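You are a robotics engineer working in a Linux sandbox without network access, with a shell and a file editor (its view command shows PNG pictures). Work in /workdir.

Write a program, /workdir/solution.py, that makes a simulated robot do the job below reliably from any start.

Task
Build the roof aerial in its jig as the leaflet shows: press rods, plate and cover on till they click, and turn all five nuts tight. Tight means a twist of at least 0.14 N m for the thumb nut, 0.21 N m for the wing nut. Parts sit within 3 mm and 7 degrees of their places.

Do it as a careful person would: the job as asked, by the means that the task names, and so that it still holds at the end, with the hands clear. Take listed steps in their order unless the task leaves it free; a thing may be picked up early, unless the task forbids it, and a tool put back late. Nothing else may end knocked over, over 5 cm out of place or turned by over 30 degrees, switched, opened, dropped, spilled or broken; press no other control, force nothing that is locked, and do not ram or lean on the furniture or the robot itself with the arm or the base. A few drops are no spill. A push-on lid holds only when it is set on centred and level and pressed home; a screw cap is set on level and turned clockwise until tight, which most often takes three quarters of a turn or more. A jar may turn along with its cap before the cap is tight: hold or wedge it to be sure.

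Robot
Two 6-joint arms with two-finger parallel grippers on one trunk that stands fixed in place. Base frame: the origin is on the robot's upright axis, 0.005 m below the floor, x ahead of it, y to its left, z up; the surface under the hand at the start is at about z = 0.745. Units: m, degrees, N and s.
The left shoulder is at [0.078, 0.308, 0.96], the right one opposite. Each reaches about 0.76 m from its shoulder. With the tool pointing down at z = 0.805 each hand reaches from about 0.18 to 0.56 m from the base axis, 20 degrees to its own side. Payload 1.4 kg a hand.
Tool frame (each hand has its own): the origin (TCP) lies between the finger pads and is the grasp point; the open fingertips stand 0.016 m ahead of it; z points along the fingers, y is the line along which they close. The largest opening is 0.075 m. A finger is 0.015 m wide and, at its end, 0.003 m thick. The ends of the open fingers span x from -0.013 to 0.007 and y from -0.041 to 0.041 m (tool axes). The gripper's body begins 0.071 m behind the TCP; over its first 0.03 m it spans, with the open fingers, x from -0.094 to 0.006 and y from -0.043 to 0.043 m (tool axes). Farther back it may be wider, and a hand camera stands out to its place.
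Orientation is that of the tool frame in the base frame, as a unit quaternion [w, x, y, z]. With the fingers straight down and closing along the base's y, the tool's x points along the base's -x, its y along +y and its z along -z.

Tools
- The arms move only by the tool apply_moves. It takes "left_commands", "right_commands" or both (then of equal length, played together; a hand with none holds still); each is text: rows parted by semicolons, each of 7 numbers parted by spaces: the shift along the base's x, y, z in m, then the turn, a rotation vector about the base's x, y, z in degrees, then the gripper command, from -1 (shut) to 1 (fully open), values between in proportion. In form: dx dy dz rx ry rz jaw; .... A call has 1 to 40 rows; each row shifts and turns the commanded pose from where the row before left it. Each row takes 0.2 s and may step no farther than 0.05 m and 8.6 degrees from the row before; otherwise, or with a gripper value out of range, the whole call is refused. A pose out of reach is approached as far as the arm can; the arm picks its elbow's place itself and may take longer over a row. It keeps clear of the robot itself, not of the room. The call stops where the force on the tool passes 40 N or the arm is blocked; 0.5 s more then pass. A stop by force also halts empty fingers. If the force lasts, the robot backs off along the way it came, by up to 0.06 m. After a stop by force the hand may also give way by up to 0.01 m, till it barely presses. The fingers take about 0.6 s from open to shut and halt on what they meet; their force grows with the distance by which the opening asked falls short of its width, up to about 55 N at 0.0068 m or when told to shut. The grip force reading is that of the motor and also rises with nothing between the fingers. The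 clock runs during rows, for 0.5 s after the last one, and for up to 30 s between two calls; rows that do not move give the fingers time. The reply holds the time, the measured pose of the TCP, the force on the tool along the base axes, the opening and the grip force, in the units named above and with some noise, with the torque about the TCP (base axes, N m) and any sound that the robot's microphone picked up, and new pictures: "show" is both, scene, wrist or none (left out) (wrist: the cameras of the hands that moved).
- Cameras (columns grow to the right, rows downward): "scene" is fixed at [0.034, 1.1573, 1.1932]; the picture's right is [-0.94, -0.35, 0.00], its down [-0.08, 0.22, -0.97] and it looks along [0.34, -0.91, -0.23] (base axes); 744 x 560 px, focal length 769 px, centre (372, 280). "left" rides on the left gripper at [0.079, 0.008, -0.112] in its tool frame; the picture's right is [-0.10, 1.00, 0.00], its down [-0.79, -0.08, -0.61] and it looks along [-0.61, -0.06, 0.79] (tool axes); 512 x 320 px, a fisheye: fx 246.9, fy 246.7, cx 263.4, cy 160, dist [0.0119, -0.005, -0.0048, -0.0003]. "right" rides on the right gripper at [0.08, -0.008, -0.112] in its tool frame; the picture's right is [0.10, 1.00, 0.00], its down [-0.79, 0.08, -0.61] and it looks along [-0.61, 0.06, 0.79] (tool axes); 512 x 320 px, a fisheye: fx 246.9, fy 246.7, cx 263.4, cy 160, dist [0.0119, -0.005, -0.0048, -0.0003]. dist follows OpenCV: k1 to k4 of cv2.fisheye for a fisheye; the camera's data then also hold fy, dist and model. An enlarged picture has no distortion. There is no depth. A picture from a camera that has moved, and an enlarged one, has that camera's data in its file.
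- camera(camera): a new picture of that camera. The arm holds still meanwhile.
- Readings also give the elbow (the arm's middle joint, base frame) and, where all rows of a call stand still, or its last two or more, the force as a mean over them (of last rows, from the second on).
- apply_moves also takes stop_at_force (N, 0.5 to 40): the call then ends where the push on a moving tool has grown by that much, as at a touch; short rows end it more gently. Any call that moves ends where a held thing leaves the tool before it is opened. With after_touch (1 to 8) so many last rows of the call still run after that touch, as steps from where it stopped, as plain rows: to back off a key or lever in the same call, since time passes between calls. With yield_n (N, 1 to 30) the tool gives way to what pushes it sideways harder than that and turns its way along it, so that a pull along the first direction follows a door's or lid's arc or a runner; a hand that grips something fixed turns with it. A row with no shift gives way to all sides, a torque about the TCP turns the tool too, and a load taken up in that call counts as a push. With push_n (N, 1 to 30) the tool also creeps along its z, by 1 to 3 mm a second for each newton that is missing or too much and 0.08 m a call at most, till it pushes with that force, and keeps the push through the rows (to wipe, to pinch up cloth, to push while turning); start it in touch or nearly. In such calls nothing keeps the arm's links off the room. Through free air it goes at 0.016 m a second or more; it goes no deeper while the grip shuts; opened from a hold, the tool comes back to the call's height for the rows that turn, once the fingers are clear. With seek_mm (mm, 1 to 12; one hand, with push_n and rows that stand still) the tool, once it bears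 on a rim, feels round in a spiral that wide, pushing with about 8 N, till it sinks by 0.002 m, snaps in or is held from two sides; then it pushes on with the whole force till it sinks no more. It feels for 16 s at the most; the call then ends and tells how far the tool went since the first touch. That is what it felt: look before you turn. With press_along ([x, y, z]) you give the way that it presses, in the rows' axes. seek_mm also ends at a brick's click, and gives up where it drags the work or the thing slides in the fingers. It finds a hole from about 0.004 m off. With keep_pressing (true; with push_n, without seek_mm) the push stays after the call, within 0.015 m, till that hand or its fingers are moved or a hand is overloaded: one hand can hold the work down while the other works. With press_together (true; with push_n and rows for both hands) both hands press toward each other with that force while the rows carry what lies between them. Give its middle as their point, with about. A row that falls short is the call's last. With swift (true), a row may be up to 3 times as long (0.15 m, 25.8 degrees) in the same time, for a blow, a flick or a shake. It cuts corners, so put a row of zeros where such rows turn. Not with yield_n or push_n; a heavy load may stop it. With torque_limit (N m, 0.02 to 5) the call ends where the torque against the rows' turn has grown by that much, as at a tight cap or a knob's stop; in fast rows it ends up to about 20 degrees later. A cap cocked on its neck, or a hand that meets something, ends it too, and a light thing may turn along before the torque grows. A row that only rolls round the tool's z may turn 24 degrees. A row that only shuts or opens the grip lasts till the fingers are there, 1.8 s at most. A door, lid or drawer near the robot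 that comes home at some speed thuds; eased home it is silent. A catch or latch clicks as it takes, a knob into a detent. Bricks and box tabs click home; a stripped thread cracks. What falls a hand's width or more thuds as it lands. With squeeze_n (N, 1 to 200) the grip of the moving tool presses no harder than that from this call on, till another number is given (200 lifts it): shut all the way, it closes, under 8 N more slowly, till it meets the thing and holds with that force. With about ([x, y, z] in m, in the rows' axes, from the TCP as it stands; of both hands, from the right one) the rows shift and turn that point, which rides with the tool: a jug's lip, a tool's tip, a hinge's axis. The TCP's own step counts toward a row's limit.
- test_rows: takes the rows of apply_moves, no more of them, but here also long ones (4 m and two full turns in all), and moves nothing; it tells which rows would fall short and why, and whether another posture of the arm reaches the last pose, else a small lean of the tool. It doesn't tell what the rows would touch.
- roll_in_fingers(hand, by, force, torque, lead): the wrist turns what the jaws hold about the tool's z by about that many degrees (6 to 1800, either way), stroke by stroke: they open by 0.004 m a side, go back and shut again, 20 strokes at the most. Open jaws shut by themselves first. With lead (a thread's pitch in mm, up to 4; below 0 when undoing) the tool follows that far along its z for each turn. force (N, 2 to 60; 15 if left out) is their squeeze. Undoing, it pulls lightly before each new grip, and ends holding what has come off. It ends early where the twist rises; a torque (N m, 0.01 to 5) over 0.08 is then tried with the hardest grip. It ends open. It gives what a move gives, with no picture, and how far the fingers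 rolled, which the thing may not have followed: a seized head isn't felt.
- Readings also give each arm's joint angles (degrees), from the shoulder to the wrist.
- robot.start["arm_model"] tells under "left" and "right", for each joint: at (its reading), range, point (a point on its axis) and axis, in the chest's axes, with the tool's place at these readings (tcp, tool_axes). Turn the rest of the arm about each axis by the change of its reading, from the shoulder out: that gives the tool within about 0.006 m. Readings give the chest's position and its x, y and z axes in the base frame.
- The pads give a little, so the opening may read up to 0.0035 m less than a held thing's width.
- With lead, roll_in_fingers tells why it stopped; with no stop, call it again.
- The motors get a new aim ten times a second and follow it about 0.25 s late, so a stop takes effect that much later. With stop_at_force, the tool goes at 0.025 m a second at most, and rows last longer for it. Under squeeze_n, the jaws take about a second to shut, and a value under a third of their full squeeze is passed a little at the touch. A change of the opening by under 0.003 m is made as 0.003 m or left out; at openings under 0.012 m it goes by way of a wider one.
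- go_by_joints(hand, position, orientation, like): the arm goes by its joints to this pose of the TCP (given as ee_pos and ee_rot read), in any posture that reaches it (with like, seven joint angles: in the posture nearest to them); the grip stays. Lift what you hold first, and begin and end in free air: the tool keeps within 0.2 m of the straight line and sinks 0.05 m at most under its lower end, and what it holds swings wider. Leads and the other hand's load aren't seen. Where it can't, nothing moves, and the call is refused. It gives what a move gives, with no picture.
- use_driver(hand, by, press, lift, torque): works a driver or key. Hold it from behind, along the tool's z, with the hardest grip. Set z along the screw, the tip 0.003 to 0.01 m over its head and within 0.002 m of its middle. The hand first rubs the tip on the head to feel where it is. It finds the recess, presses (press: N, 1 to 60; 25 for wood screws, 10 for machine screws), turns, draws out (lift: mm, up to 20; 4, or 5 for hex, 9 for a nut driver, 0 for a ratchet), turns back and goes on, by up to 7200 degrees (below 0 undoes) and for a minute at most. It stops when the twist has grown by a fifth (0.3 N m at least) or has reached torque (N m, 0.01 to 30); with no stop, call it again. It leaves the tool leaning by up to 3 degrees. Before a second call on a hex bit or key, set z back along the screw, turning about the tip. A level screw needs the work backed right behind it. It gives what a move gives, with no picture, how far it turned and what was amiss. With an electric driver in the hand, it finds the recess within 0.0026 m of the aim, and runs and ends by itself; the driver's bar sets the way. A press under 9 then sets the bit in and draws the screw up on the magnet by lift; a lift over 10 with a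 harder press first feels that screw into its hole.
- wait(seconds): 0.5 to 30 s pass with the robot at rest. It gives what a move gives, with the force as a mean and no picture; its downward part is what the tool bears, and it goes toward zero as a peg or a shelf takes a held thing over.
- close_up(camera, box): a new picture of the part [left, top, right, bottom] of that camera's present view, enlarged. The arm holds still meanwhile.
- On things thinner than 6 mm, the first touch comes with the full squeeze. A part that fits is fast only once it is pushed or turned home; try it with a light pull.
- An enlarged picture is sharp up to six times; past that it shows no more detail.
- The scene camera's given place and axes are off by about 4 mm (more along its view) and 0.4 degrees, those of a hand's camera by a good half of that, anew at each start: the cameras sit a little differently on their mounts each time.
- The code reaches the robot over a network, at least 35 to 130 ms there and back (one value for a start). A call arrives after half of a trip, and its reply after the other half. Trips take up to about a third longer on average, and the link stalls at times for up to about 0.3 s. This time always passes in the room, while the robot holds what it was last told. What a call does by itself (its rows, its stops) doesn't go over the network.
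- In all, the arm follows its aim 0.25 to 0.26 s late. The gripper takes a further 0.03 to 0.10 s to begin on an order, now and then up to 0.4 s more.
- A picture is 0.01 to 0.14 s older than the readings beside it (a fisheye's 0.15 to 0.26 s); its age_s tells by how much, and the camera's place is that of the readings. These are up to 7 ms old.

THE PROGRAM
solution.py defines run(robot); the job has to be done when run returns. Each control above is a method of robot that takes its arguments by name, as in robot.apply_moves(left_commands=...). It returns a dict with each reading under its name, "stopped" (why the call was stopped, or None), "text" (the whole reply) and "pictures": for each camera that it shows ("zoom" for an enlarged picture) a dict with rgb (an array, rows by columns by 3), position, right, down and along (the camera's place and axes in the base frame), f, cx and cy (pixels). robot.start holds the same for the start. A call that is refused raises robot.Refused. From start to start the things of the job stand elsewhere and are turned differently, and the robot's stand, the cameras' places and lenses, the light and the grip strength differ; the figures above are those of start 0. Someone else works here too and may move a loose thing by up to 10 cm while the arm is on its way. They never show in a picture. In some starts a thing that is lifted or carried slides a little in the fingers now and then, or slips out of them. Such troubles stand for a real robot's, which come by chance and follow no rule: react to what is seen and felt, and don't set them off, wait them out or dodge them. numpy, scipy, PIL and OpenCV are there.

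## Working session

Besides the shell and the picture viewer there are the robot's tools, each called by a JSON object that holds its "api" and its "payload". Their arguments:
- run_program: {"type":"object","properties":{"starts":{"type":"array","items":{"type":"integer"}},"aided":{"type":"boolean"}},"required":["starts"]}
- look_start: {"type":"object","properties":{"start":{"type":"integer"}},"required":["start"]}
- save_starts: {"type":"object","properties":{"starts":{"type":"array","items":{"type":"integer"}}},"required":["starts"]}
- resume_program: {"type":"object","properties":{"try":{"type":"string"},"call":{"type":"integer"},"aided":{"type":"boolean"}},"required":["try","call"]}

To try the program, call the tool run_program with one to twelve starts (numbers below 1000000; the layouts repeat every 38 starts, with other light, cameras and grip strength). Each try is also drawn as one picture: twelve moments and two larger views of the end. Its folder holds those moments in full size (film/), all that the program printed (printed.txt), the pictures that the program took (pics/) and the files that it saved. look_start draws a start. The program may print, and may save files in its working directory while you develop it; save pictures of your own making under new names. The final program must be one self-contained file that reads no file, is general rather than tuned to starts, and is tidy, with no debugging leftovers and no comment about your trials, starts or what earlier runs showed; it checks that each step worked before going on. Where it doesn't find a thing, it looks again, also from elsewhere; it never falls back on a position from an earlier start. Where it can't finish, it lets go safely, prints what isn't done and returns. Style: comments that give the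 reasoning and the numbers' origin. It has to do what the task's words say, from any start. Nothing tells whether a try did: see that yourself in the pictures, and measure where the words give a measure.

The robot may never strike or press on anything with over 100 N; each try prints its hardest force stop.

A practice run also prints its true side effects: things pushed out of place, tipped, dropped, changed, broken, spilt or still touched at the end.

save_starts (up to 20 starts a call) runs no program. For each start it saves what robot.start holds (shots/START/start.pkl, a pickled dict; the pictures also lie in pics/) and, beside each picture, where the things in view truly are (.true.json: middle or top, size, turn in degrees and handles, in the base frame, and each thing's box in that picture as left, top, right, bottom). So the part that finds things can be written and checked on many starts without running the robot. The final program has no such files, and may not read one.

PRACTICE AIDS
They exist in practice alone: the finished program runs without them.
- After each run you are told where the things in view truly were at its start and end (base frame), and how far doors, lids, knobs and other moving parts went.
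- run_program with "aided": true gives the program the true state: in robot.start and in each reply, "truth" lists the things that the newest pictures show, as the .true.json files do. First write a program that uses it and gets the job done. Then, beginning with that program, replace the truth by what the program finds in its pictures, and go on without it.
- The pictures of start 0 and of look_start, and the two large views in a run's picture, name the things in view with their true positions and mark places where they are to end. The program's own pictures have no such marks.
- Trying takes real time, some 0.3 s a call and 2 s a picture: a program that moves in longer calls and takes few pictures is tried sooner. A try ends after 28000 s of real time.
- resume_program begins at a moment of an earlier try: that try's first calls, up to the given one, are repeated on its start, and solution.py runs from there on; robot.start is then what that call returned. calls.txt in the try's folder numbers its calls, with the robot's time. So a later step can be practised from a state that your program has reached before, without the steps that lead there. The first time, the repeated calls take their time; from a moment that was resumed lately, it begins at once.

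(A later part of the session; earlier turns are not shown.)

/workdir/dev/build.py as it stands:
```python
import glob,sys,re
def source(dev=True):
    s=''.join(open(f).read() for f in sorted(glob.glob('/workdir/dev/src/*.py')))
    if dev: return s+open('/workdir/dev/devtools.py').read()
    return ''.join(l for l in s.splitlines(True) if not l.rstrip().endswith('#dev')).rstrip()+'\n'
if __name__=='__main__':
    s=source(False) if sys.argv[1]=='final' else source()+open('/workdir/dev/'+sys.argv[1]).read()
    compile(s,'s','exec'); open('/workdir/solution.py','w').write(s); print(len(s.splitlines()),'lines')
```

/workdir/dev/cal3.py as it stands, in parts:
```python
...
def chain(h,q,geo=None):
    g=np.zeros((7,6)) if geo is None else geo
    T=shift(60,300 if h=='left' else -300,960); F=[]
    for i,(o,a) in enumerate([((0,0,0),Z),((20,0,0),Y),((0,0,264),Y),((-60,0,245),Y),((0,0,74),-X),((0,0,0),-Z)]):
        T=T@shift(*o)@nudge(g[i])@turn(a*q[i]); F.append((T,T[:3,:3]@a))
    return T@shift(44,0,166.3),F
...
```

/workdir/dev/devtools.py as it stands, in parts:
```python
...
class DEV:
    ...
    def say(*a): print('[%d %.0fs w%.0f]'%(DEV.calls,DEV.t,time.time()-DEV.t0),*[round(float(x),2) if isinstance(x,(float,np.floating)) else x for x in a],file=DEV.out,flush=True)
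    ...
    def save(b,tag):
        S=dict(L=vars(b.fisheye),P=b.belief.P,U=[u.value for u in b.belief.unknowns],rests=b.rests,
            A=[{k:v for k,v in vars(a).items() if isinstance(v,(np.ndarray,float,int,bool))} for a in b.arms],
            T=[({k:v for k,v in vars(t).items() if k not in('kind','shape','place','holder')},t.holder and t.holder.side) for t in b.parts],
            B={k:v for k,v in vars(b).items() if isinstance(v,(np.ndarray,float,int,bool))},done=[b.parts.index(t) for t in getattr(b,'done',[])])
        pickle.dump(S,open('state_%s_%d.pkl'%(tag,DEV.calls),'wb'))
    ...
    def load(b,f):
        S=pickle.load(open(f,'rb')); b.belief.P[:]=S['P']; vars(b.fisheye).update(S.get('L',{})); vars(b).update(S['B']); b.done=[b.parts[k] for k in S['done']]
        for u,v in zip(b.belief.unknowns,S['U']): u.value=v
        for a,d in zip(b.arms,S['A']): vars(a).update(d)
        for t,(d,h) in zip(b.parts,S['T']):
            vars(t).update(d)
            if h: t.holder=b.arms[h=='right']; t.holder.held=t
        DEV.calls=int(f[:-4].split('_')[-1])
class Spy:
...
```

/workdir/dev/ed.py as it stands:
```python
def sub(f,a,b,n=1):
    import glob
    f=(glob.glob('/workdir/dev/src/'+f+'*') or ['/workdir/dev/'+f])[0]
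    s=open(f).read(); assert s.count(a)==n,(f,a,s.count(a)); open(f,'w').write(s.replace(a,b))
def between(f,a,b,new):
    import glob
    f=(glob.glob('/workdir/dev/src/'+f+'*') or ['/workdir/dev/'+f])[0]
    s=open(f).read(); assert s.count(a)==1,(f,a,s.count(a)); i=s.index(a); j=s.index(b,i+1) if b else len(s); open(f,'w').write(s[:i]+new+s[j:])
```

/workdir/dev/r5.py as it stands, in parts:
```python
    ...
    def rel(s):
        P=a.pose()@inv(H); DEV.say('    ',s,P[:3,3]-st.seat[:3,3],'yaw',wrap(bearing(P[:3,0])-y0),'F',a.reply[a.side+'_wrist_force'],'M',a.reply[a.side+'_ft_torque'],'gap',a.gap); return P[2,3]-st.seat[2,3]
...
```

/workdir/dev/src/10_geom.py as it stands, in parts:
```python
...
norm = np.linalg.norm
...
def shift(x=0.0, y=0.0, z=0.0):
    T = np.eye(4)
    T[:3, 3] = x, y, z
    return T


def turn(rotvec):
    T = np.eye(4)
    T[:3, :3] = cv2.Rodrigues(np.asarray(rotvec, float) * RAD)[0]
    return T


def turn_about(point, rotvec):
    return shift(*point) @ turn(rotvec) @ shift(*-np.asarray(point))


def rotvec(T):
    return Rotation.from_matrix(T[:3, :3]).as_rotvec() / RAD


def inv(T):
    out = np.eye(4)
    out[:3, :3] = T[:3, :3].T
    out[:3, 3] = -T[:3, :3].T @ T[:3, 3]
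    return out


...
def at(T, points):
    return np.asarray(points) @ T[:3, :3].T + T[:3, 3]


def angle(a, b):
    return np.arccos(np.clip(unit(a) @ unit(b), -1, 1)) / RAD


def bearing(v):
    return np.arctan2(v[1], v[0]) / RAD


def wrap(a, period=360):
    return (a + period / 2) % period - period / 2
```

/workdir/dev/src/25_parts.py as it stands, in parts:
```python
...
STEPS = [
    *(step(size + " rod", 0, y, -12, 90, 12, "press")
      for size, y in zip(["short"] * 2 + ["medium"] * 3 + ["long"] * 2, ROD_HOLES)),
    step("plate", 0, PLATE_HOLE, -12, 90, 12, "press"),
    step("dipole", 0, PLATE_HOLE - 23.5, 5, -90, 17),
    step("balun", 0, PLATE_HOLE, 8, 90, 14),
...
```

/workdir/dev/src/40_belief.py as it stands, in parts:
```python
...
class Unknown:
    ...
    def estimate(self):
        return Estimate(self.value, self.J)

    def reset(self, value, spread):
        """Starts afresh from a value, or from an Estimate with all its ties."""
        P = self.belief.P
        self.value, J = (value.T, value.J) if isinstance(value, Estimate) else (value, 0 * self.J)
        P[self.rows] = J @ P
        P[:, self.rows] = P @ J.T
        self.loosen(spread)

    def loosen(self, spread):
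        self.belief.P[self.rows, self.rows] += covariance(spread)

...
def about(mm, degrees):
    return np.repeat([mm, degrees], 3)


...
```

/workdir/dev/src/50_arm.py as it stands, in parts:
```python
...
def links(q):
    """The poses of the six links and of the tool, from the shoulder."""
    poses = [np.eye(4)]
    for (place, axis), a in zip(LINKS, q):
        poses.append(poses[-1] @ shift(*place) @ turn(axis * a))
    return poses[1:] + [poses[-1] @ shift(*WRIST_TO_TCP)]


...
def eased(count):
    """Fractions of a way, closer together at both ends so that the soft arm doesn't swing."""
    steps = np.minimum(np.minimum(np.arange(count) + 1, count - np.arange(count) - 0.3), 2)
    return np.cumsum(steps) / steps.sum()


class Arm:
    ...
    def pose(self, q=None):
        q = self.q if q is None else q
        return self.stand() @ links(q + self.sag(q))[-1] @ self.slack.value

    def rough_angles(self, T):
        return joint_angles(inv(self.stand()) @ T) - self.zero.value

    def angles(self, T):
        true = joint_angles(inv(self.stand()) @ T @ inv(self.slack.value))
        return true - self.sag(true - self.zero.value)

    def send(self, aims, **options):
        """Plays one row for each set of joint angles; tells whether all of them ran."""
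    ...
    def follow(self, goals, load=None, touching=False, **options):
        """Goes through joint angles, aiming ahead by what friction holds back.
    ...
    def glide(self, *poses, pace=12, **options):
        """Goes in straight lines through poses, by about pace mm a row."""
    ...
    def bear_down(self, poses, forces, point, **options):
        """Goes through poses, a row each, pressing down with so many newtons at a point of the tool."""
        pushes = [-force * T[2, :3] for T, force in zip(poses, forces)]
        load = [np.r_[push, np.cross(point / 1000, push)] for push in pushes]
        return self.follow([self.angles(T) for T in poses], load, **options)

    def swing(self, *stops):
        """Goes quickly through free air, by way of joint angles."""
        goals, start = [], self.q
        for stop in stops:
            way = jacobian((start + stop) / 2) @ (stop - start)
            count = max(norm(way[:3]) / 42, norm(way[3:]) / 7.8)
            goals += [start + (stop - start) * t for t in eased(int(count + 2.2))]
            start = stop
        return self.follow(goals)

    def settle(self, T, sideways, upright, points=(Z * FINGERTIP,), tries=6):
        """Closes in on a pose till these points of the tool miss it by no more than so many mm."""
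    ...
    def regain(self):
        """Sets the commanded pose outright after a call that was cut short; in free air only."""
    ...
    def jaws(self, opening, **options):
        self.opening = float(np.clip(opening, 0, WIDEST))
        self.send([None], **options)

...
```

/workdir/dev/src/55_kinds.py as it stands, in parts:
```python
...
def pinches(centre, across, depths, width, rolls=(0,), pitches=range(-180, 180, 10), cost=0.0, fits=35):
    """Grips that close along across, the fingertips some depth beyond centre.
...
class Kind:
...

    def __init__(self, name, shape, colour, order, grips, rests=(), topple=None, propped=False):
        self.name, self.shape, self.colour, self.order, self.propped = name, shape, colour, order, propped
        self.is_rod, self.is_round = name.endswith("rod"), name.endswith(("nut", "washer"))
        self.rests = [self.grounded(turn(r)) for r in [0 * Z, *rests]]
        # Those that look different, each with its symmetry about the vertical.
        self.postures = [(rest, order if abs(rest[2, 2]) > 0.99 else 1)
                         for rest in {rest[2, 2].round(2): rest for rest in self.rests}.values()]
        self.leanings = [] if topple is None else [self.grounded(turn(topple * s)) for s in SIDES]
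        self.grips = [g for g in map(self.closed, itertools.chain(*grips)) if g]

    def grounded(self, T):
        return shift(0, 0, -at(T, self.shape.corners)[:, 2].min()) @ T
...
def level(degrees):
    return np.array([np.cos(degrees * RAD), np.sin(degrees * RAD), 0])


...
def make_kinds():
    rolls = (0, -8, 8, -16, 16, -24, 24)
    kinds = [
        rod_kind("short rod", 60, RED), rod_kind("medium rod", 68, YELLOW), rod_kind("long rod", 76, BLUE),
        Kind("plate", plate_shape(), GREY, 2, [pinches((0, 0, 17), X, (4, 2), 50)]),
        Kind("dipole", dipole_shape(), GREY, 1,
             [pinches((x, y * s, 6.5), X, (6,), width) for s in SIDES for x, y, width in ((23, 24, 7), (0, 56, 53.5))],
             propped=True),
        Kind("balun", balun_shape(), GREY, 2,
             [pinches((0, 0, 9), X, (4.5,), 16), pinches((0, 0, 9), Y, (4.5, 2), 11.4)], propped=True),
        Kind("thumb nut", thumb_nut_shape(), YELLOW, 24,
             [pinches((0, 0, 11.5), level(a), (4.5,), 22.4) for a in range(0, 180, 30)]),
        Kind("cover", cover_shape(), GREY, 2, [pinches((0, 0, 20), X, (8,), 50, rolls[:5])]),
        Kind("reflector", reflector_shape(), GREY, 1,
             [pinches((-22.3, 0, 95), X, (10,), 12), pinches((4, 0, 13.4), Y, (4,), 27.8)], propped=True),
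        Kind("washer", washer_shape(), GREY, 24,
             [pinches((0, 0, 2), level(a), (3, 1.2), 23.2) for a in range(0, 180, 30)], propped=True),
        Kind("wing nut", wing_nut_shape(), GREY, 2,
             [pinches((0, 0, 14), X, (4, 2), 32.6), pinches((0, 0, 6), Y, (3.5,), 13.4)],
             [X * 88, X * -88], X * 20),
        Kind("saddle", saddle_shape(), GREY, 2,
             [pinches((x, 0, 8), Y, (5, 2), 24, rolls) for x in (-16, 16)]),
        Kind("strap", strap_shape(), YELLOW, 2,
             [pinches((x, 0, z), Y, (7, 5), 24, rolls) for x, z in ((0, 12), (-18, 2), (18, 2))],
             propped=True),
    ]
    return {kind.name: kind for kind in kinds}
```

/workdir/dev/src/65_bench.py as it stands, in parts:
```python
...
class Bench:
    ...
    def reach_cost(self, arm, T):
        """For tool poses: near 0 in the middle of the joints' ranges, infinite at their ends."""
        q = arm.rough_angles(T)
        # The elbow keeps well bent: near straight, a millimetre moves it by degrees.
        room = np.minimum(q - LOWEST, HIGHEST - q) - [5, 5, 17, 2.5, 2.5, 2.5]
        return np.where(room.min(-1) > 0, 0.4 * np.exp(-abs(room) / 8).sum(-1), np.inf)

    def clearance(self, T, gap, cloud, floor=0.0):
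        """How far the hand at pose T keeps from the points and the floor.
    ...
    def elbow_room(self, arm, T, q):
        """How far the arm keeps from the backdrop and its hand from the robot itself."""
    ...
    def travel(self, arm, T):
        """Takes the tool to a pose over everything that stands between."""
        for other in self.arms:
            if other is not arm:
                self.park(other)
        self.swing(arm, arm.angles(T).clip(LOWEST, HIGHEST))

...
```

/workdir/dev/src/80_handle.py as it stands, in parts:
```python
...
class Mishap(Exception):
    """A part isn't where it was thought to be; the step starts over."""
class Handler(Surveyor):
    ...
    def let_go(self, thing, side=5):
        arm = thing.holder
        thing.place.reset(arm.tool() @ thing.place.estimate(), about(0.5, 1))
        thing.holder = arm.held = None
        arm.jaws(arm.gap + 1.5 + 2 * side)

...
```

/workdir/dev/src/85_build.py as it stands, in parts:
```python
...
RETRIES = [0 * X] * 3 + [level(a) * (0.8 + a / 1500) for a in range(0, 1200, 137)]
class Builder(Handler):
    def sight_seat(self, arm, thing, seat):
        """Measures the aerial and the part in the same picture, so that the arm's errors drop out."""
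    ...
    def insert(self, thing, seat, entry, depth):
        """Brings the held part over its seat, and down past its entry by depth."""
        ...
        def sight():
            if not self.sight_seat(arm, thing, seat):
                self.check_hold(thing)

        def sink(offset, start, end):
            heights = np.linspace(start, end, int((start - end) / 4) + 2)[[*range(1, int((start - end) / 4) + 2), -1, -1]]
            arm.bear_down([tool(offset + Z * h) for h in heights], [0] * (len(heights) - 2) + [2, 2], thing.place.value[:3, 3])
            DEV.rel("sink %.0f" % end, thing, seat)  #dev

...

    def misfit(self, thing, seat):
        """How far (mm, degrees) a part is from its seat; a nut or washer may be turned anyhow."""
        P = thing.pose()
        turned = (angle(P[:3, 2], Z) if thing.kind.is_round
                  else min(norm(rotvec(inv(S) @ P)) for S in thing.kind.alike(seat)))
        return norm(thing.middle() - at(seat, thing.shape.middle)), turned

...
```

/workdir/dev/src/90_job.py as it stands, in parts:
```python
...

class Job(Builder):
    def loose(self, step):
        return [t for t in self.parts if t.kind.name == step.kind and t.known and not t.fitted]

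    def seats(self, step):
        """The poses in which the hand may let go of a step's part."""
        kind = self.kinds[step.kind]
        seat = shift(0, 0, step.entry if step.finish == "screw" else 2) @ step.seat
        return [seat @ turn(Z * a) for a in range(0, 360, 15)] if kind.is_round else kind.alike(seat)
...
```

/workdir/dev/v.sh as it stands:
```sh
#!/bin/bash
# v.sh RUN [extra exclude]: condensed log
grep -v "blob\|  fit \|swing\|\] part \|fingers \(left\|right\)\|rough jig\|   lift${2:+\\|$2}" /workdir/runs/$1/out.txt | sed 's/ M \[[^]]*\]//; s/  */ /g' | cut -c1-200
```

```bash
cd /workdir/runs; for r in 024_start10 025_start45; do grep -v "swing\| fit \|lift" $r/out.txt | sed 's/  */ /g' | cut -c1-260; done
```

```text
[170 233s w15] hover [-0.77 -0.18 19.99 0.12 0.01 0.02] F [-0.6, -1.2, 0.3] M [0.02, 0.04, 0.03] gap 20.5
[171 234s w16] low [ 0.47 0.61 17.32 0.33 -0.31 0.02] F [0.6, 0.4, 0.0] M [0.04, 0.06, 0.02] gap 20.5
[172 234s w17] seen [-0.5 -1.24 17.77 -0.07 -0.5 -0.1 ] F [0.6, 0.4, 0.0] M [0.04, 0.06, 0.02] gap 20.5
[174 236s w19] settle 2 [0.17 0.15 1.02]
[175 238s w26] sink 5 [ 1.5 0.48 10.23 0.13 -0.47 -0.2 ] F [-1.4, -0.9, 2.2] M [-0.04, 0.01, 0.0] gap 20.5
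[175 238s w26] in [ 1.5 0.48 10.23] yaw -0.2 F [-1.4, -0.9, 2.2] M [-0.04, 0.01, 0.0] gap 20.5
[176 241s w57] turn [ 0.99 -1.38 10.39] yaw -119.96 F [4.3, 0.7, 4.8] M [-0.03, 0.0, 0.03] gap 20.5
[120 0s w124] plan wing nut 3.74 right via [-162.46 -116.47 6.71] -> [-70. 0. 2.29] up 88 20 w 32.6 tip [ 0. 3.46 12. ] lean 28 40
[120 0s w124] plan wing nut 4.54 left via [-127.51 -61.4 6.78] -> [-110. -60. 2.29] up 88 20 w 32.6 tip [ 0. 3.46 12. ] lean 28 40
[123 182s w132] settle 0 [ 0.82 -0.85 -0.05]
[124 183s w135] settle 0 [ 0.92 -0.68 0.45]
[125 185s w141] gap 31.7 32.6 55.0
[133 198s w157] settle 1 [-0.25 -0.13 0.44]
[136 201s w160] plan wing nut 1.06 right final [-70.32 -0.72 0.07] -> [ 0. -194.1 74. ] up 0 0 w 32.6 tip [ 0. 0. 10.] lean 0 0
[139 205s w164] settle 0 [0.98 0.74 0.62]
[140 206s w165] settle 0 [-0.17 0.19 0.45]
[141 207s w166] gap 31.7 32.6 55.4
[146 214s w173] hover [ 0.71 0.09 20.48 0. -0.02 0.18] F [-0.8, 0.8, 0.3] M [0.0, 0.03, -0.04] gap 31.7
[147 215s w174] low [ 0.45 0.02 15.11 0. -0.03 0.17] F [-2.2, -0.3, 0.0] M [-0.02, -0.03, -0.02] gap 31.7
[148 215s w175] seen [ 0.23 -0.4 15.05 0.15 0.03 0.24] F [-2.2, -0.3, 0.0] M [-0.02, -0.03, -0.02] gap 31.7
[150 218s w178] settle 2 [0.57 0.02 1.4 ]
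[151 219s w182] sink 5 [-0.49 -0.09 6.66 -0.01 -0.11 0.07] F [-0.2, -0.7, 1.2] M [0.02, 0.0, 0.01] gap 31.7
[151 219s w182] in [-0.49 -0.09 6.66] yaw 0.07 F [-0.2, -0.7, 1.2] M [0.02, 0.0, 0.01] gap 31.7
[152 223s w202] turn [-0.5 1.12 6.97] yaw -119.7 F [4.2, 0.4, 2.8] M [0.12, 0.11, 0.09] gap 31.7
[155 225s w205] look True [ -1.24 0.22 6.71 0.34 -0.3 -104.82]
[155 225s w205] truth []
[157 228s w207] start [ 2.09 -0.15 5.49]
[158 233s w227] crank [-1.65 9.31 19.07] [11.6 -3.07 0. ] [-5.2, 1.9, 1.0]
[161 235s w233] look True [ -1.12 0.09 7.22 0.17 -0.55 -105.59]
[161 235s w233] truth []
[163 238s w234] start [0.19 0.24 1.58]
[164 243s w254] crank [-0.4 9.96 20.44] [11.56 -3.23 0. ] [-1.2, 3.2, 1.0]
[167 245s w261] look True [ -1.1 0.15 7.21 0.15 -0.77 -107.08]
[167 245s w261] truth []
[169 248s w263] start [0.58 0.26 2.26]
[170 253s w283] crank [ 7.7 -2.76 16.78] [11.47 -3.53 0. ] [-2.8, -0.4, -0.8]
[173 256s w286] look True [ -1.15 0.12 7.04 0.36 -0.67 -107.17]
[173 256s w286] truth []
[175 258s w288] start [1.15 0.4 1.53]
[176 263s w309] crank [-0.4 8.6 19.34] [11.46 -3.54 0. ] [-6.8, 1.5, 0.6]
[179 266s w314] look True [ -1.15 0.01 7.56 0.41 -0.7 -108.86]
[179 266s w314] truth []
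[181 268s w316] start [ 1.41 -0.06 3.03]
[182 273s w335] crank [ 5.44 0.01 19.82] [11.36 -3.88 0. ] [0.7, -0.3, 0.3]
[185 276s w339] look True [ -1.15 0.1 7.49 0.49 -0.66 -109.3 ]
[185 276s w339] truth []
[187 278s w341] look True [ -1. 0.25 7.22 0.49 -0.79 -109.49]
[187 278s w341] truth []
[188 279s w342] down [-0.61 0.38 1.83] yaw 0.08 F [-0.4, 0.9, 0.1] M [0.01, 0.01, 0.03] gap 44.5
[189 281s w347] shut [-0.04 -0.48 1.61] yaw 0.08 F [-0.1, -0.5, 0.6] M [0.01, -0.01, 0.01] gap 31.7
[190 282s w351] step 4 [ 0.52 -0.28 2.2 ] yaw -3.59 F [2.1, 0.2, 2.3] M [0.09, 0.03, 0.09] gap 31.7
[191 282s w355] step 8 [ 0.06 -0.12 2.37] yaw -7.66 F [2.1, 0.2, 0.6] M [0.08, 0.01, 0.07] gap 31.7
[192 283s w360] step 12 [ 0.03 -0.15 1.74] yaw -11.62 F [2.2, -0.3, 4.4] M [0.11, 0.04, 0.04] gap 31.7
[193 284s w364] step 16 [ 0.3 -0.13 1.74] yaw -15.63 F [0.7, -0.2, 2.2] M [0.09, -0.01, 0.07] gap 31.7
[194 285s w368] step 20 [0.3 0.12 1.98] yaw -19.52 F [0.6, -0.2, 0.4] M [0.17, 0.03, 0.07] gap 31.7
[195 286s w371] step 24 [0.64 0.02 2.24] yaw -23.84 F [2.7, 0.5, 0.9] M [0.03, 0.0, 0.05] gap 31.7
[196 287s w375] step 28 [0.48 0.02 2.12] yaw -27.61 F [1.7, 0.4, -1.6] M [-0.01, -0.03, 0.07] gap 31.7
[197 287s w379] step 32 [0.45 0.15 2.19] yaw -31.53 F [1.6, 1.1, -1.5] M [-0.02, 0.0, 0.07] gap 31.7
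[198 288s w383] step 36 [ 0.59 -0.03 2.17] yaw -35.54 F [2.3, -0.9, 1.1] M [0.13, -0.02, 0.06] gap 31.7
[199 289s w387] step 40 [0.38 0.21 2.06] yaw -39.56 F [0.2, -0.3, 2.3] M [0.04, -0.09, 0.09] gap 31.7
[200 290s w391] step 44 [-0.18 0.08 2.03] yaw -44.06 F [1.6, -0.4, 3.3] M [0.07, 0.0, 0.09] gap 31.7
[201 291s w394] step 48 [0.51 0.2 2.19] yaw -47.87 F [1.5, 0.1, 1.2] M [-0.03, -0.03, 0.08] gap 31.7
[202 292s w399] step 52 [-0.24 0.15 1.98] yaw -51.88 F [-1.1, 0.1, -1.4] M [0.01, -0.04, 0.06] gap 31.7
[203 292s w403] step 56 [0.5 0.22 2.24] yaw -55.6 F [1.0, -0.2, 1.6] M [0.04, 0.0, 0.03] gap 31.7
[204 293s w407] step 60 [0.17 0.27 2.3 ] yaw -59.74 F [2.6, -0.6, 1.3] M [0.11, 0.01, 0.05] gap 31.7
[205 294s w411] step 64 [0.56 0.35 2.61] yaw -63.52 F [3.0, -0.6, 2.1] M [0.04, -0.05, 0.04] gap 31.7
[206 295s w415] step 68 [-0.05 0.23 2.05] yaw -67.75 F [-1.4, 1.2, -1.1] M [-0.01, -0.06, 0.08] gap 31.7
[207 296s w420] step 72 [0.81 0.13 2.41] yaw -71.74 F [1.9, -0.3, 1.8] M [-0.01, -0.05, 0.03] gap 31.7
[208 297s w424] step 76 [0.3 0.22 2.35] yaw -75.71 F [2.6, -0.6, 1.9] M [0.0, 0.06, 0.03] gap 31.7
[209 298s w429] step 80 [0.63 0.13 2.49] yaw -79.85 F [4.3, 0.0, 1.0] M [-0.02, 0.05, 0.07] gap 31.7
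[210 298s w433] step 84 [ 0.55 -0.16 1.99] yaw -83.92 F [0.5, 0.6, 1.7] M [-0.07, -0.07, 0.07] gap 31.7
[211 299s w437] step 88 [-0.19 0.08 1.52] yaw -87.79 F [-0.9, -0.7, 2.0] M [-0.04, 0.0, 0.03] gap 31.7
[212 300s w441] step 92 [0.72 0.4 2.04] yaw -91.64 F [4.2, -0.7, 0.2] M [0.01, -0.03, 0.08] gap 31.7
[213 301s w445] step 96 [ 0.22 -0.19 2. ] yaw -95.48 F [1.2, 0.8, 0.7] M [-0.13, -0.05, 0.04] gap 31.7
[214 302s w449] step 100 [0.93 0.48 2.36] yaw -99.52 F [4.8, -0.4, 0.0] M [-0.11, 0.01, 0.05] gap 31.7
[215 303s w453] step 104 [0.43 0.27 1.91] yaw -102.51 F [2.2, 0.2, 3.1] M [0.11, 0.05, 0.03] gap 31.7
[216 304s w457] step 108 [-0.22 0.81 2.28] yaw -102.82 F [3.4, -1.0, 1.3] M [0.07, 0.07, 0.08] gap 31.7
[217 304s w462] step 112 [-1.95 1.41 2.08] yaw -103.06 F [0.6, -2.8, 0.1] M [0.08, -0.03, 0.06] gap 31.7
[218 305s w467] step 116 [-2.28 1.59 2.07] yaw -103.23 F [-0.4, -1.8, -0.3] M [0.08, -0.06, 0.03] gap 31.7
[221 308s w477] look False [ -0.98 0.27 7.2 0.42 -0.74 -109.51]
[221 308s w477] truth []
```

```bash
cd /workdir/dev; cat > r6.py <<'EOF'
def test(b):
    np.set_printoptions(precision=2)
    DEV.load(b,'/workdir/runs/020_start10/state_n_167.pkl'); st=STEPS[10]; a=b.arms[1]; t=a.held
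    seat=st.seat@turn(Z*-45)
    tool=lambda h,o=0*X: shift(*o+Z*h)@seat@inv(t.place.value); pt=lambda: t.place.value[:3,3]
    height=lambda:(t.pose()-seat)[2,3]; rel=lambda s: DEV.rel(s,t,seat)
    b.travel(a,tool(27)); b.sight_seat(a,t,seat)
    for k in range(10):
        a.regain(); a.glide(tool(19)); a.glide(tool(14)); b.sight_seat(a,t,seat); rel('seen')
        a.settle(tool(13),.4,1.2,[pt()],tries=5)
        o=0*X if k<7 else level(k*120)*1.6
        hs=[12.3,11.6,10.9,10.2,9.5,8.5,7.5,6.5,6.5]
        a.bear_down([tool(h,o) for h in hs],[0]*9,pt()); rel('sink'); b.sight_seat(a,t,seat); rel('  seen')
        if height()>9:
            down=(a.aim@inv(a.pose()))[:3,:3]@-Z
            a.send([None]*2,push_n=4,seek_mm=2,press_along=list(down)); a.goal,a.aim,a.adrift=a.q,a.shoulder@links(a.q)[-1],True
            rel('seek'); b.sight_seat(a,t,seat); rel('  seen')
        a.glide(shift(0,0,26-height())@a.pose(),touching=True); rel('up')
def run(robot):
    DEV.out=open('out.txt','w')
    import traceback
    try: test(Job(Spy(robot)))
    except Exception: DEV.say(traceback.format_exc())
EOF
python3 build.py r6.py
```

```text
2109 lines
```

{"api": "resume_program", "payload": {"try": "020_start10", "call": 167, "aided": true}}

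```text
start 10: the program ran to its end; ended at 370 s after 112 calls; force stops 0; side effects: ae thumb1 is still touched; picture: runs/026_start10/film.png
truly, at the start (base frame, m): dipole loop middle [0.436, -0.426, 0.775], turned -87.0 degrees; balun board middle [0.535, 0.163, 0.776], turned 3.0 degrees; reflector grid middle [0.44, -0.505, 0.817], turned 93.0 degrees; nylon washer middle [0.344, -0.244, 0.771], turned -87.0 degrees; mast saddle middle [0.636, -0.374, 0.766], turned -107.0 degrees; mast strap middle [0.57, -0.291, 0.778], turned -87.0 degrees; short director rod middle [0.305, 0.325, 0.772], turned -87.0 degrees; short director rod middle [0.479, 0.26, 0.772], turned -87.0 degrees; medium director rod middle [0.309, 0.249, 0.772], turned -87.0 degrees; medium director rod middle [0.477, 0.298, 0.772], turned -87.0 degrees; medium director rod middle [0.254, 0.413, 0.758], turned 66.0 degrees; long director rod middle [0.307, 0.287, 0.772], turned -87.0 degrees; long director rod middle [0.457, 0.419, 0.761], turned 93.0 degrees; terminal plate middle [0.29, 0.13, 0.776], turned 51.0 degrees; thumb nut middle [0.356, -0.072, 0.767], turned 95.0 degrees; thumb nut middle [0.318, -0.086, 0.767], turned -138.0 degrees
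truly, at the end (base frame, m): dipole loop middle [0.415, -0.112, 0.814], turned -89.0 degrees; balun board middle [0.415, -0.09, 0.82], turned -88.0 degrees; reflector grid middle [0.44, -0.505, 0.817], turned 93.0 degrees; mast saddle middle [0.636, -0.374, 0.766], turned -107.0 degrees; mast strap middle [0.57, -0.291, 0.778], turned -87.0 degrees; short director rod middle [0.305, 0.325, 0.772], turned -87.0 degrees; short director rod middle [0.479, 0.26, 0.772], turned -87.0 degrees; medium director rod middle [0.309, 0.249, 0.772], turned -87.0 degrees; medium director rod middle [0.477, 0.298, 0.772], turned -87.0 degrees; medium director rod middle [0.254, 0.413, 0.758], turned 66.0 degrees; long director rod middle [0.307, 0.287, 0.772], turned -87.0 degrees; long director rod middle [0.457, 0.419, 0.761], turned 93.0 degrees; terminal plate middle [0.415, -0.09, 0.81], turned 94.0 degrees; thumb nut middle [0.356, -0.072, 0.767], turned 95.0 degrees; thumb nut middle [0.473, -0.067, 0.839], turned 176.0 degrees; terminal cover middle [0.29, -0.006, 0.774], turned 106.0 degrees
```

```bash
cd /workdir/runs; ../dev/v.sh 026_start10 | sed 's/ gap.*//'
```

```text
[172 234s w17] seen [18.71 11.38 10.85 2.31 -4.32 -0.09] F [1.1, 0.6, -0.4]
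[177 242s w25] settle 4 [19.78 11.11 -3.52]
[178 244s w32] sink [11.1 6.37 2.49 1.4 -2.59 -0.06] F [0.4, 0.8, 0.3]
[179 244s w33] seen [11.3 7.23 2.52 1.08 -2.65 -0.2 ] F [0.4, 0.8, 0.3]
[180 246s w35] up [37.78 21.62 12.64 4.27 -8.48 -0.27] F [4.4, 2.0, -0.8]
[183 250s w40] seen [16.92 9. 4.16 1.97 -3.91 -0.28] F [1.6, 1.2, -0.4]
[188 256s w47] settle 4 [ 13.11 6.77 -10.63]
[189 258s w55] sink [11.38 5.91 1.45 1.31 -2.62 -0.19] F [3.3, 2.9, -0.3]
[190 258s w56] seen [11.78 6.73 2.29 1.11 -2.75 -0.3 ] F [3.3, 2.9, -0.3]
[191 260s w65] up [38. 21.07 18.48 4.32 -8.46 -0.27] F [3.1, 1.8, -2.3]
[194 263s w69] seen [16.23 7.59 5.27 1.91 -3.8 -0.16] F [-4.3, -2.8, -1.1]
[199 270s w76] settle 4 [22.07 11.39 -9.91]
[200 273s w80] sink [13.43 7.12 1.65 1.69 -3.2 -0.07] F [-4.0, -2.6, -0.9]
[201 273s w81] seen [14.52 6.99 1.81 1.64 -3.28 -0.14] F [-4.0, -2.6, -0.9]
[202 275s w83] up [40.6 21.28 21.01 4.81 -9.16 -0.08] F [1.8, 0.9, -0.7]
[205 278s w87] seen [20.51 10.11 7.64 2.23 -4.45 -0.19] F [1.2, -0.3, -1.0]
[210 284s w94] settle 4 [16.81 8.4 -4.54]
[211 287s w104] sink [10.63 4.86 3.98 1.24 -2.68 -0.09] F [-2.4, -1.7, -1.0]
[212 287s w105] seen [11.76 4.9 3.72 1.09 -2.79 -0.22] F [-2.4, -1.7, -1.0]
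[213 289s w112] up [32.21 16.2 22.84 3.57 -7.42 -0.27] F [3.1, 2.3, 0.4]
[216 292s w116] seen [12.57 6.68 6.7 1.45 -3.11 -0.26] F [-2.7, -2.7, -0.1]
[221 299s w123] settle 4 [17.81 9.96 -9.18]
[222 301s w127] sink [10.93 6.56 1.95 1.55 -2.7 -0.11] F [0.5, -0.8, 0.4]
[223 301s w128] seen [11.39 6.87 2.23 1.35 -2.74 -0.12] F [0.5, -0.8, 0.4]
[224 303s w130] up [34.87 19.85 16.38 4.24 -8.01 -0.07] F [0.3, 0.5, -1.0]
[227 306s w134] seen [16.67 7.77 5.41 1.7 -3.49 -0.06] F [0.9, 0.8, 0.0]
[232 312s w144] settle 4 [ 15.88 8.4 -10.71]
[233 314s w153] sink [11.33 5.38 1.25 1.45 -2.62 0.05] F [-2.0, -2.0, -1.6]
[234 314s w154] seen [11.84 5.86 1.44 1.34 -2.6 -0.08] F [-2.0, -2.0, -1.6]
[235 316s w160] up [34.4 18.53 13.97 4.1 -7.43 -0.05] F [3.5, 2.6, -1.1]
[238 319s w164] seen [15.33 7.8 7.39 1.78 -3.34 -0.36] F [3.5, 2.2, -0.9]
[243 326s w171] settle 4 [15.14 7.71 -3.65]
[244 328s w184] sink [10.46 5.69 2.85 1.48 -2.59 0.07] F [2.7, 1.1, 0.0]
[245 328s w186] seen [11.83 5.74 1.97 1.39 -2.74 -0.11] F [2.7, 1.1, 0.0]
[246 330s w194] up [29.1 14.91 20.68 3.44 -6.5 -0.06] F [-1.7, -1.2, -0.2]
[249 333s w198] seen [13.12 6.44 7.45 1.39 -2.76 -0.17] F [-2.9, -1.9, -0.6]
[254 339s w210] settle 4 [13.11 6.67 -7.27]
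[255 342s w223] sink [ 8.08 5.6 4.62 1.03 -2.08 0.17] F [-0.8, -1.0, -0.6]
[256 342s w224] seen [ 8.93 4.43 4.47 0.89 -2.03 0.04] F [-0.8, -1.0, -0.6]
[257 344s w229] up [31.25 16.83 21.28 3.55 -7.02 0.08] F [1.4, -0.5, 0.5]
[260 346s w234] seen [14.29 7.88 6.77 1.57 -3.16 -0.17] F [0.4, 0.6, -1.2]
[265 353s w244] settle 4 [14.75 7.72 -4.01]
[266 355s w258] sink [ 8.12 2.98 6.59 1.04 -2.04 -0.12] F [-1.8, -1.3, -1.3]
[267 355s w260] seen [ 9.06 3.1 6.63 0.97 -2.08 -0.27] F [-1.8, -1.3, -1.3]
[268 357s w266] up [25.45 11.43 17.47 2.89 -5.72 -0.22] F [-1.3, -0.4, -0.2]
[271 360s w270] seen [12.28 4.73 7.37 1.22 -2.82 -0.25] F [-0.5, -0.4, 0.3]
[276 366s w277] settle 4 [13.37 5.78 -8.02]
[277 368s w282] sink [12.6 5.15 2.25 1.2 -2.49 -0.17] F [0.0, 0.1, -0.9]
[278 368s w283] seen [12.4 5.37 2.28 1.14 -2.48 -0.33] F [0.0, 0.1, -0.9]
[279 370s w285] up [40.2 20.06 15.54 4.35 -8.5 -0.25] F [2.6, 2.8, -0.4]
```

```bash
cd /workdir/dev; sed -i 's/seat=st.seat@turn(Z\*-45)/seat=min((st.seat@turn(Z*y) for y in range(0,360,10)),key=lambda S:b.reach_cost(a,shift(0,0,27)@S@inv(t.place.value))); DEV.say(a.rough_angles(seat@inv(t.place.value)),a.rough_angles(shift(0,0,14)@st.seat@turn(Z*-45)@inv(t.place.value)))/' r6.py; python3 build.py r6.py
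```

```text
2109 lines
```

{"api": "resume_program", "payload": {"try": "020_start10", "call": 167, "aided": true}}

```text
start 10: the program ran to its end; ended at 354 s after 106 calls; force stops 0; side effects: ae thumb1 is still touched; picture: runs/027_start10/film.png
truly, at the start (base frame, m): dipole loop middle [0.436, -0.426, 0.775], turned -87.0 degrees; balun board middle [0.535, 0.163, 0.776], turned 3.0 degrees; reflector grid middle [0.44, -0.505, 0.817], turned 93.0 degrees; nylon washer middle [0.344, -0.244, 0.771], turned -87.0 degrees; mast saddle middle [0.636, -0.374, 0.766], turned -107.0 degrees; mast strap middle [0.57, -0.291, 0.778], turned -87.0 degrees; short director rod middle [0.305, 0.325, 0.772], turned -87.0 degrees; short director rod middle [0.479, 0.26, 0.772], turned -87.0 degrees; medium director rod middle [0.309, 0.249, 0.772], turned -87.0 degrees; medium director rod middle [0.477, 0.298, 0.772], turned -87.0 degrees; medium director rod middle [0.254, 0.413, 0.758], turned 66.0 degrees; long director rod middle [0.307, 0.287, 0.772], turned -87.0 degrees; long director rod middle [0.457, 0.419, 0.761], turned 93.0 degrees; terminal plate middle [0.29, 0.13, 0.776], turned 51.0 degrees; thumb nut middle [0.356, -0.072, 0.767], turned 95.0 degrees; thumb nut middle [0.318, -0.086, 0.767], turned -138.0 degrees
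truly, at the end (base frame, m): dipole loop middle [0.416, -0.111, 0.826], turned -87.0 degrees; balun board middle [0.415, -0.089, 0.832], turned -87.0 degrees; reflector grid middle [0.44, -0.505, 0.817], turned 93.0 degrees; nylon washer middle [0.344, -0.244, 0.771], turned -87.0 degrees; mast saddle middle [0.636, -0.374, 0.766], turned -107.0 degrees; mast strap middle [0.57, -0.291, 0.778], turned -87.0 degrees; short director rod middle [0.305, 0.325, 0.772], turned -87.0 degrees; short director rod middle [0.479, 0.26, 0.772], turned -87.0 degrees; medium director rod middle [0.309, 0.249, 0.772], turned -87.0 degrees; medium director rod middle [0.477, 0.298, 0.772], turned -87.0 degrees; medium director rod middle [0.254, 0.413, 0.758], turned 66.0 degrees; long director rod middle [0.307, 0.287, 0.772], turned -87.0 degrees; long director rod middle [0.457, 0.42, 0.761], turned 93.0 degrees; terminal plate middle [0.415, -0.089, 0.822], turned 94.0 degrees; thumb nut middle [0.356, -0.072, 0.767], turned 95.0 degrees; thumb nut middle [0.437, -0.088, 0.841], turned -107.0 degrees
```

```bash
cd /workdir/runs; ../dev/v.sh 027_start10 " up " | sed 's/ gap.*//'
```

```text
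[167 0s w4] [ 39.04 43.49 80.79 58.52 -10.12 83.62] [32.14 70.11 28.15 93.44 -3.38 15.42]
[172 232s w13] seen [ 1.31 0.62 18.16 -0.22 -0.68 -0.3 ] F [-1.5, -1.3, -0.4]
[176 236s w18] settle 4 [-0.29 0.24 -0.17]
[177 239s w32] sink [-0.34 -0.48 6.88 -0.03 -0.01 -0.07] F [-0.4, 0.9, -0.4]
[178 239s w33] seen [ 0.13 -0.71 6.92 -0.53 -0.18 -0.19] F [-0.4, 0.9, -0.4]
[182 242s w43] seen [ 0.51 -0.43 14.88 -0.11 -0.04 -0.19] F [-1.8, -0.4, -1.5]
[187 248s w48] settle 4 [-0.09 -0.59 0.25]
[188 250s w61] sink [ 0.1 -0.45 6.52 -0.08 -0.04 -0.09] F [-3.2, -2.2, -0.1]
[189 250s w62] seen [ 0.53 -0.7 6.27 -0.03 -0.21 -0.33] F [-3.2, -2.2, -0.1]
[193 254s w86] seen [ 0.85 -0.5 10.4 0.09 -0.05 -0.32] F [-0.4, -0.5, -2.4]
[197 258s w114] settle 4 [ 0.35 0.1 -0.89]
[198 260s w130] sink [ 0.46 -0.32 5.49 -0.17 0.26 -0.21] F [1.0, 1.0, 2.2]
[199 260s w132] seen [ 0.45 -0.25 5.73 -0.26 0.19 -0.43] F [1.0, 1.0, 2.2]
[203 264s w157] seen [ 0.64 -0.4 7.07 -0.09 0.22 -0.49] F [-0.8, -0.1, -2.5]
[208 269s w192] settle 4 [ 0.07 -0.09 -5.52]
[209 272s w207] sink [ 0.62 0.87 5.44 0.04 0.14 -0.18] F [0.7, 1.7, -1.4]
[210 272s w208] seen [ 0.4 -0.01 5.46 -0.02 0.18 -0.39] F [0.7, 1.7, -1.4]
[214 276s w235] seen [ 1.11 -0.69 7.27 -0.27 0.38 -0.39] F [0.8, -0.3, -3.4]
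[219 281s w269] settle 4 [ 0.76 0.61 -4.9 ]
[220 283s w285] sink [ 0.02 0.11 4.27 0.04 0.05 -0.14] F [-1.0, -1.5, -1.5]
[221 283s w287] seen [ 0.15 -0.05 5.16 -0.03 0.08 -0.42] F [-1.0, -1.5, -1.5]
[225 287s w308] seen [ 1.13 -0.48 7.9 0.07 0.01 -0.31] F [0.4, 0.2, -2.6]
[228 290s w320] settle 3 [ 0.02 -0.29 -0.52]
[229 293s w328] sink [ 1.75 1.76 9.05 0.2 -0.1 -0.13] F [-0.6, -0.5, 0.5]
[230 293s w329] seen [ 0.65 2.54 11.24 0.07 -0.12 -0.22] F [-0.6, -0.5, 0.5]
[231 311s w474] !! apply_moves ['the right tool went since the first touch: [0.0, 0.0001, -0.0002]']
[231 311s w474] seek [ 3.2 2.12 9.7 -0.44 -2.58 -0.66] F [-2.1, -1.7, 3.3]
[232 311s w475] seen [ 2.72 2.13 9.57 -0.55 -2.58 -0.73] F [-2.1, -1.7, 3.3]
[237 315s w489] seen [ 0.78 0.9 15.38 0.13 -0.08 -0.24] F [0.9, 0.2, -0.4]
[242 320s w495] settle 4 [ 0.57 0.54 -0.27]
[243 322s w507] sink [ 0.35 0.28 5.97 0.13 -0.14 -0.17] F [0.0, -1.7, -2.0]
[244 322s w508] seen [ 0.41 -0.37 5.9 0.12 -0.07 -0.24] F [0.0, -1.7, -2.0]
[248 326s w532] seen [ 1.59 -0.99 11.32 0.02 0.17 -0.14] F [-0.3, -0.3, -2.1]
[253 331s w565] settle 4 [ 0.44 0.23 -1.9 ]
[254 334s w583] sink [-0.55 0.19 4.31 -0.08 0.31 -0.06] F [-0.8, -1.8, -2.4]
[255 334s w585] seen [ 0.18 0.1 4.7 -0.13 0.23 -0.19] F [-0.8, -1.8, -2.4]
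[259 338s w612] seen [ 1.32 -0.8 10.07 0.13 0.04 -0.28] F [1.7, 0.5, -2.9]
[264 343s w649] settle 4 [ 0.71 0.34 -2.09]
[265 345s w666] sink [ 0.78 -0.8 5.43 0.39 -0.26 -0.13] F [0.4, -0.3, 0.9]
[266 345s w668] seen [ 0.35 -0.1 5.64 0.18 -0.25 -0.32] F [0.4, -0.3, 0.9]
[270 349s w696] seen [ 0.2 0. 12.99 0.1 0.02 -0.17] F [-1.6, -2.0, -2.9]
[270 349s w696] settle 0 [ 0.2 0. -0.01]
[271 352s w715] sink [ 1.8 -0.91 4.9 -0.19 0.37 -0.15] F [-0.5, -0.1, 0.8]
[272 352s w717] seen [ 1.02 -0.39 5.15 -0.15 0.43 -0.29] F [-0.5, -0.1, 0.8]
```

```bash
cd /workdir/dev; cat > /tmp/e.py <<'EOF'
import sys; sys.path.insert(0,'/workdir/dev')
from ed import *
sub('55_',"rests=(), topple=None, propped=False):","rests=(), topple=None, propped=False, twists=()):")
sub('55_',"        self.grips = [g for g in map(self.closed, itertools.chain(*grips)) if g]\n",
 "        self.grips = [g for g in map(self.closed, itertools.chain(*grips)) if g]\n        self.twists = list(itertools.chain(*twists))\n")
sub('55_',"    rolls = (0, -8, 8, -16, 16, -24, 24)\n","    rolls = (0, -8, 8, -16, 16, -24, 24)\n    leans = (-40, -30, -20, -15, -10, -5, 0, 5, 15, 30)\n")
sub('55_',"(4.5,), 22.4) for a in range(0, 180, 30)]),","(3,), 22.4) for a in range(0, 180, 30)],\n             twists=[pinches((0, 0, 14.5), X, (3.5,), 22.4, pitches=leans)]),")
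sub('55_',"[X * 88, X * -88], X * 20),","""[X * 88, X * -88], X * 20,
             twists=[pinches((0, 0, 14), X, (3,), 32.6, pitches=leans),
                     pinches((0, 0, 7), Y, (3,), 13.4, pitches=leans, cost=0.3)]),""")
sub('50_',"""            count = max(norm(way[:3]) / 42, norm(way[3:]) / 7.8)
            goals += [start + (stop - start) * t for t in eased(int(count + 2.2))]
            start = stop
        return self.follow(goals)""","""            count = max(norm(way[:3]) / 42, norm(way[3:]) / 18, abs(stop - start)[:5].max() / 8)
            goals += [start + (stop - start) * t for t in eased(int(count + 2.2))]
            start = stop
        return self.follow(goals, swift=True)""")
between('85_',"        def sink(offset, start, end):","    def misfit(",'''        def sink(offset, heights):
            arm.bear_down([tool(offset + Z * h) for h in [*heights, heights[-1]]],
                          [0] * len(heights) + [1.5], thing.place.value[:3, 3])
            DEV.rel("sink %.0f" % heights[-1], thing, seat)  #dev

        self.travel(arm, tool(Z * (entry + 16)))
        sight()
        for offset in RETRIES:
            arm.glide(tool(offset + Z * (entry + 4)))
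            sight()
            DEV.rel("seen", thing, seat)  #dev
            arm.settle(tool(offset + Z * (entry + 2.5)), 0.45, 1.3, [thing.place.value[:3, 3]], tries=5)
            # Short rows, as the joints break loose one after another and a long one would swerve.
            sink(offset, entry + np.array([1.7, 0.9, 0.1, -0.8, -2, -3.5, -5]))
            if height() < entry - 2.8:
                if depth > 5:
                    sink(offset, np.linspace(entry - 5, entry - depth, int(depth / 4) + 1)[1:])
                return
            arm.glide(shift(0, 0, 9) @ arm.pose(), touching=True)
        raise Mishap("it doesn't go on")

''')
EOF
python3 /tmp/e.py
cat > src/87_screw.py <<'EOF'

# ----------------------------------------------------------------------------
# Turning the nuts
# ----------------------------------------------------------------------------

Stroke = namedtuple("Stroke", "arm grip yaw length")
HOVER = 22  # mm over a grip on a nut, where the fingers are clear of it
FINGER_ROOM = 9  # how much wider than a nut the fingers open


class Screwer(Builder):
    def strokes(self, thing, seat, holds):
        """All clockwise turns of a nut on its seat that some of these arms and grips have room for."""
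        cloud = self.cloud(but=thing)
        cloud = cloud[(norm(cloud - seat[:3, 3], axis=1) < 200) & (cloud[:, 2] > seat[2, 3])]
        yaws = np.arange(0, -360, -10)
        for arm, grip in holds:
            poses = np.array([seat @ turn(Z * yaw) @ grip.T for yaw in yaws])
            reached = np.isfinite(self.reach_cost(arm, poses) + self.reach_cost(arm, shift(0, 0, HOVER) @ poses))
            shut = [ok and self.clearance(T, grip.width - 2, cloud) > 0
                    and self.elbow_room(arm, T, arm.rough_angles(T)) > 0 for ok, T in zip(reached, poses)]
            wide = [ok and self.clearance(T, grip.width + FINGER_ROOM, cloud) > 1.5 for ok, T in zip(shut, poses)]
            for k in np.flatnonzero(wide):
                run = itertools.takewhile(lambda n: shut[(k + n) % 36], range(23))
                yield Stroke(arm, grip, yaws[k], 10 * max(n for n in run if wide[(k + n) % 36]))

    def best_stroke(self, thing, strokes, wanted):
        """The stroke that turns farthest from how the nut stands. Wings may be up to 18 degrees askew to the blades."""
        def merit(stroke):
            askew = abs(wrap(stroke.yaw - bearing(thing.pose()[:3, 0]), 360 / thing.kind.order)) * (thing.kind.order == 2)
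            return (min(stroke.length, wanted) + 0.05 * stroke.length - 0.1 * askew ** 2 - 1000 * (askew > 18)
                    - 0.5 * angle(stroke.grip.T[:3, 2], -Z) - 50 * stroke.grip.cost)

        return max(strokes, key=merit)

    def take_nut(self, thing, seat, stroke, squeeze):
        """Grips the nut on its stud for a stroke; tells whether the fingers found it."""
        arm = stroke.arm

        def tool(height):
            P = thing.pose()
            return shift(*P[:2, 3], max(P[2, 3], seat[2, 3]) + height) @ turn(Z * stroke.yaw) @ stroke.grip.T

        arm.opening = stroke.grip.width + FINGER_ROOM
        self.travel(arm, tool(HOVER - 8))
        self.sight_seat(arm, thing, seat)
        DEV.rel("nut", thing, seat)  #dev
        arm.settle(tool(10), 2.5, 6, tries=2)
        arm.glide(tool(0), pace=6, touching=True)
        DEV.say("    down", at(arm.pose(), Z * 16) - at(tool(0), Z * 16), arm.reply[arm.side + "_wrist_force"])  #dev
        arm.jaws(0, squeeze_n=squeeze)
        return -4.5 < arm.gap - stroke.grip.width < 3

    def twist(self, arm, thing, angles, **options):
        """Turns the hand about the nut's axis; returns how far it got and the torque that it then bears."""
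        T, axis = arm.pose(), thing.pose()[:3, 3]
        # The aerial weighs under 3 N and lies loose in the jig, so the hand keeps it down.
        arm.bear_down([shift(0, 0, -a / 360) @ turn_about(axis, Z * -a) @ T for a in angles],
                      [3] * len(angles), at(inv(T), axis), **options)
        turned = (-rotvec(arm.pose() @ inv(T))[2] + 20) % 360 - 20
        thing.place.reset(thing.place.estimate() @ turn(Z * -turned) @ shift(0, 0, -turned / 400), about(0, 0))
        DEV.say("    twist", angles[-1], turned, at(arm.pose() @ inv(T), axis) - axis, arm.reply[arm.side + "_wrist_force"], arm.reply[arm.side + "_ft_torque"], arm.gap)  #dev
        return turned, arm.reply[arm.side + "_ft_torque"][2]

    def leave_nut(self, arm, thing):
        if thing.holder:
            self.let_go(thing, FINGER_ROOM / 2)
        else:
            arm.jaws(arm.gap + FINGER_ROOM + 1)
        arm.glide(shift(0, 0, HOVER) @ arm.pose(), touching=True)
        thing.place.loosen([0.2, 0.2, 0.3, 0.3, 0.3, 8])

EOF
sed -i 's/class Job(Builder)/class Job(Screwer)/' src/90_job.py
cat > r5.py <<'EOF'
def test(b):
    thumb='start10' in os.getcwd(); np.set_printoptions(precision=1)
    if thumb:
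        DEV.load(b,'/workdir/runs/020_start10/state_n_167.pkl'); st=STEPS[10]; a=b.arms[1]; t=a.held
        seat=min((st.seat@turn(Z*y) for y in range(0,360,10)),key=lambda S:b.reach_cost(a,shift(0,0,27)@S@inv(t.place.value)))
        b.insert(t,seat,st.entry,5); b.leave_nut(a,t)
    else:
        DEV.load(b,'/workdir/runs/025_start45/state_on_155.pkl'); st=STEPS[18]; a=b.arms[1]
        t=min(b.loose(st),key=lambda t:b.misfit(t,st.seat))
    S=list(b.strokes(t,st.seat,itertools.product(b.arms,t.kind.twists))); DEV.say(len(S))
    for k in range(20):
        s=b.best_stroke(t,S,360); a=s.arm; DEV.say('stroke',a.side,s.yaw,s.length,s.grip.width,angle(s.grip.T[:3,2],-Z))
        if b.take_nut(t,st.seat,s,15):
            turned,tq=b.twist(a,t,eased(int(s.length/24)+2)*s.length,swift=True,torque_limit=.12)
        else: turned=360
        b.leave_nut(a,t)
        if (turned<s.length-5 or tq>.17) and b.misfit(t,st.seat)[0]<2: break
    DEV.save(b,'e')
    s=b.best_stroke(t,S,90); a=s.arm; b.take_nut(t,st.seat,s,200)
    for k in range(30):
        turned,tq=b.twist(a,t,[3+k/3])
        if 'crack' in b.heard or tq>1.6: break
    b.leave_nut(a,t); b.sight_seat(a,t,st.seat); DEV.rel('end',t,st.seat)
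def run(robot):
    DEV.out=open('out.txt','w')
    import traceback
    try: test(Job(Spy(robot)))
    except Exception: DEV.say(traceback.format_exc())
EOF
python3 build.py r5.py
```

```text
2185 lines
```

{"api": "resume_program", "payload": {"try": "020_start10", "call": 167, "aided": true}}

```text
start 10: the program ran to its end; ended at 242 s after 11 calls; force stops 0; side effects: none; picture: runs/028_start10/film.png
truly, at the start (base frame, m): dipole loop middle [0.436, -0.426, 0.775], turned -87.0 degrees; balun board middle [0.535, 0.163, 0.776], turned 3.0 degrees; reflector grid middle [0.44, -0.505, 0.817], turned 93.0 degrees; nylon washer middle [0.344, -0.244, 0.771], turned -87.0 degrees; mast saddle middle [0.636, -0.374, 0.766], turned -107.0 degrees; mast strap middle [0.57, -0.291, 0.778], turned -87.0 degrees; short director rod middle [0.305, 0.325, 0.772], turned -87.0 degrees; short director rod middle [0.479, 0.26, 0.772], turned -87.0 degrees; medium director rod middle [0.309, 0.249, 0.772], turned -87.0 degrees; medium director rod middle [0.477, 0.298, 0.772], turned -87.0 degrees; medium director rod middle [0.254, 0.413, 0.758], turned 66.0 degrees; long director rod middle [0.307, 0.287, 0.772], turned -87.0 degrees; long director rod middle [0.457, 0.419, 0.761], turned 93.0 degrees; terminal plate middle [0.29, 0.13, 0.776], turned 51.0 degrees; thumb nut middle [0.356, -0.072, 0.767], turned 95.0 degrees; thumb nut middle [0.318, -0.086, 0.767], turned -138.0 degrees
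truly, at the end (base frame, m): dipole loop middle [0.415, -0.112, 0.814], turned -87.0 degrees; balun board middle [0.415, -0.089, 0.82], turned -87.0 degrees; reflector grid middle [0.44, -0.505, 0.817], turned 93.0 degrees; nylon washer middle [0.344, -0.244, 0.771], turned -87.0 degrees; mast saddle middle [0.636, -0.374, 0.766], turned -107.0 degrees; mast strap middle [0.57, -0.291, 0.778], turned -87.0 degrees; short director rod middle [0.305, 0.325, 0.772], turned -87.0 degrees; short director rod middle [0.479, 0.26, 0.772], turned -87.0 degrees; medium director rod middle [0.309, 0.249, 0.772], turned -87.0 degrees; medium director rod middle [0.477, 0.298, 0.772], turned -87.0 degrees; medium director rod middle [0.254, 0.413, 0.758], turned 66.0 degrees; long director rod middle [0.307, 0.287, 0.772], turned -87.0 degrees; long director rod middle [0.457, 0.419, 0.761], turned 93.0 degrees; terminal plate middle [0.415, -0.09, 0.81], turned 93.0 degrees; thumb nut middle [0.356, -0.072, 0.767], turned 95.0 degrees; thumb nut middle [0.436, -0.088, 0.829], turned -109.0 degrees
```

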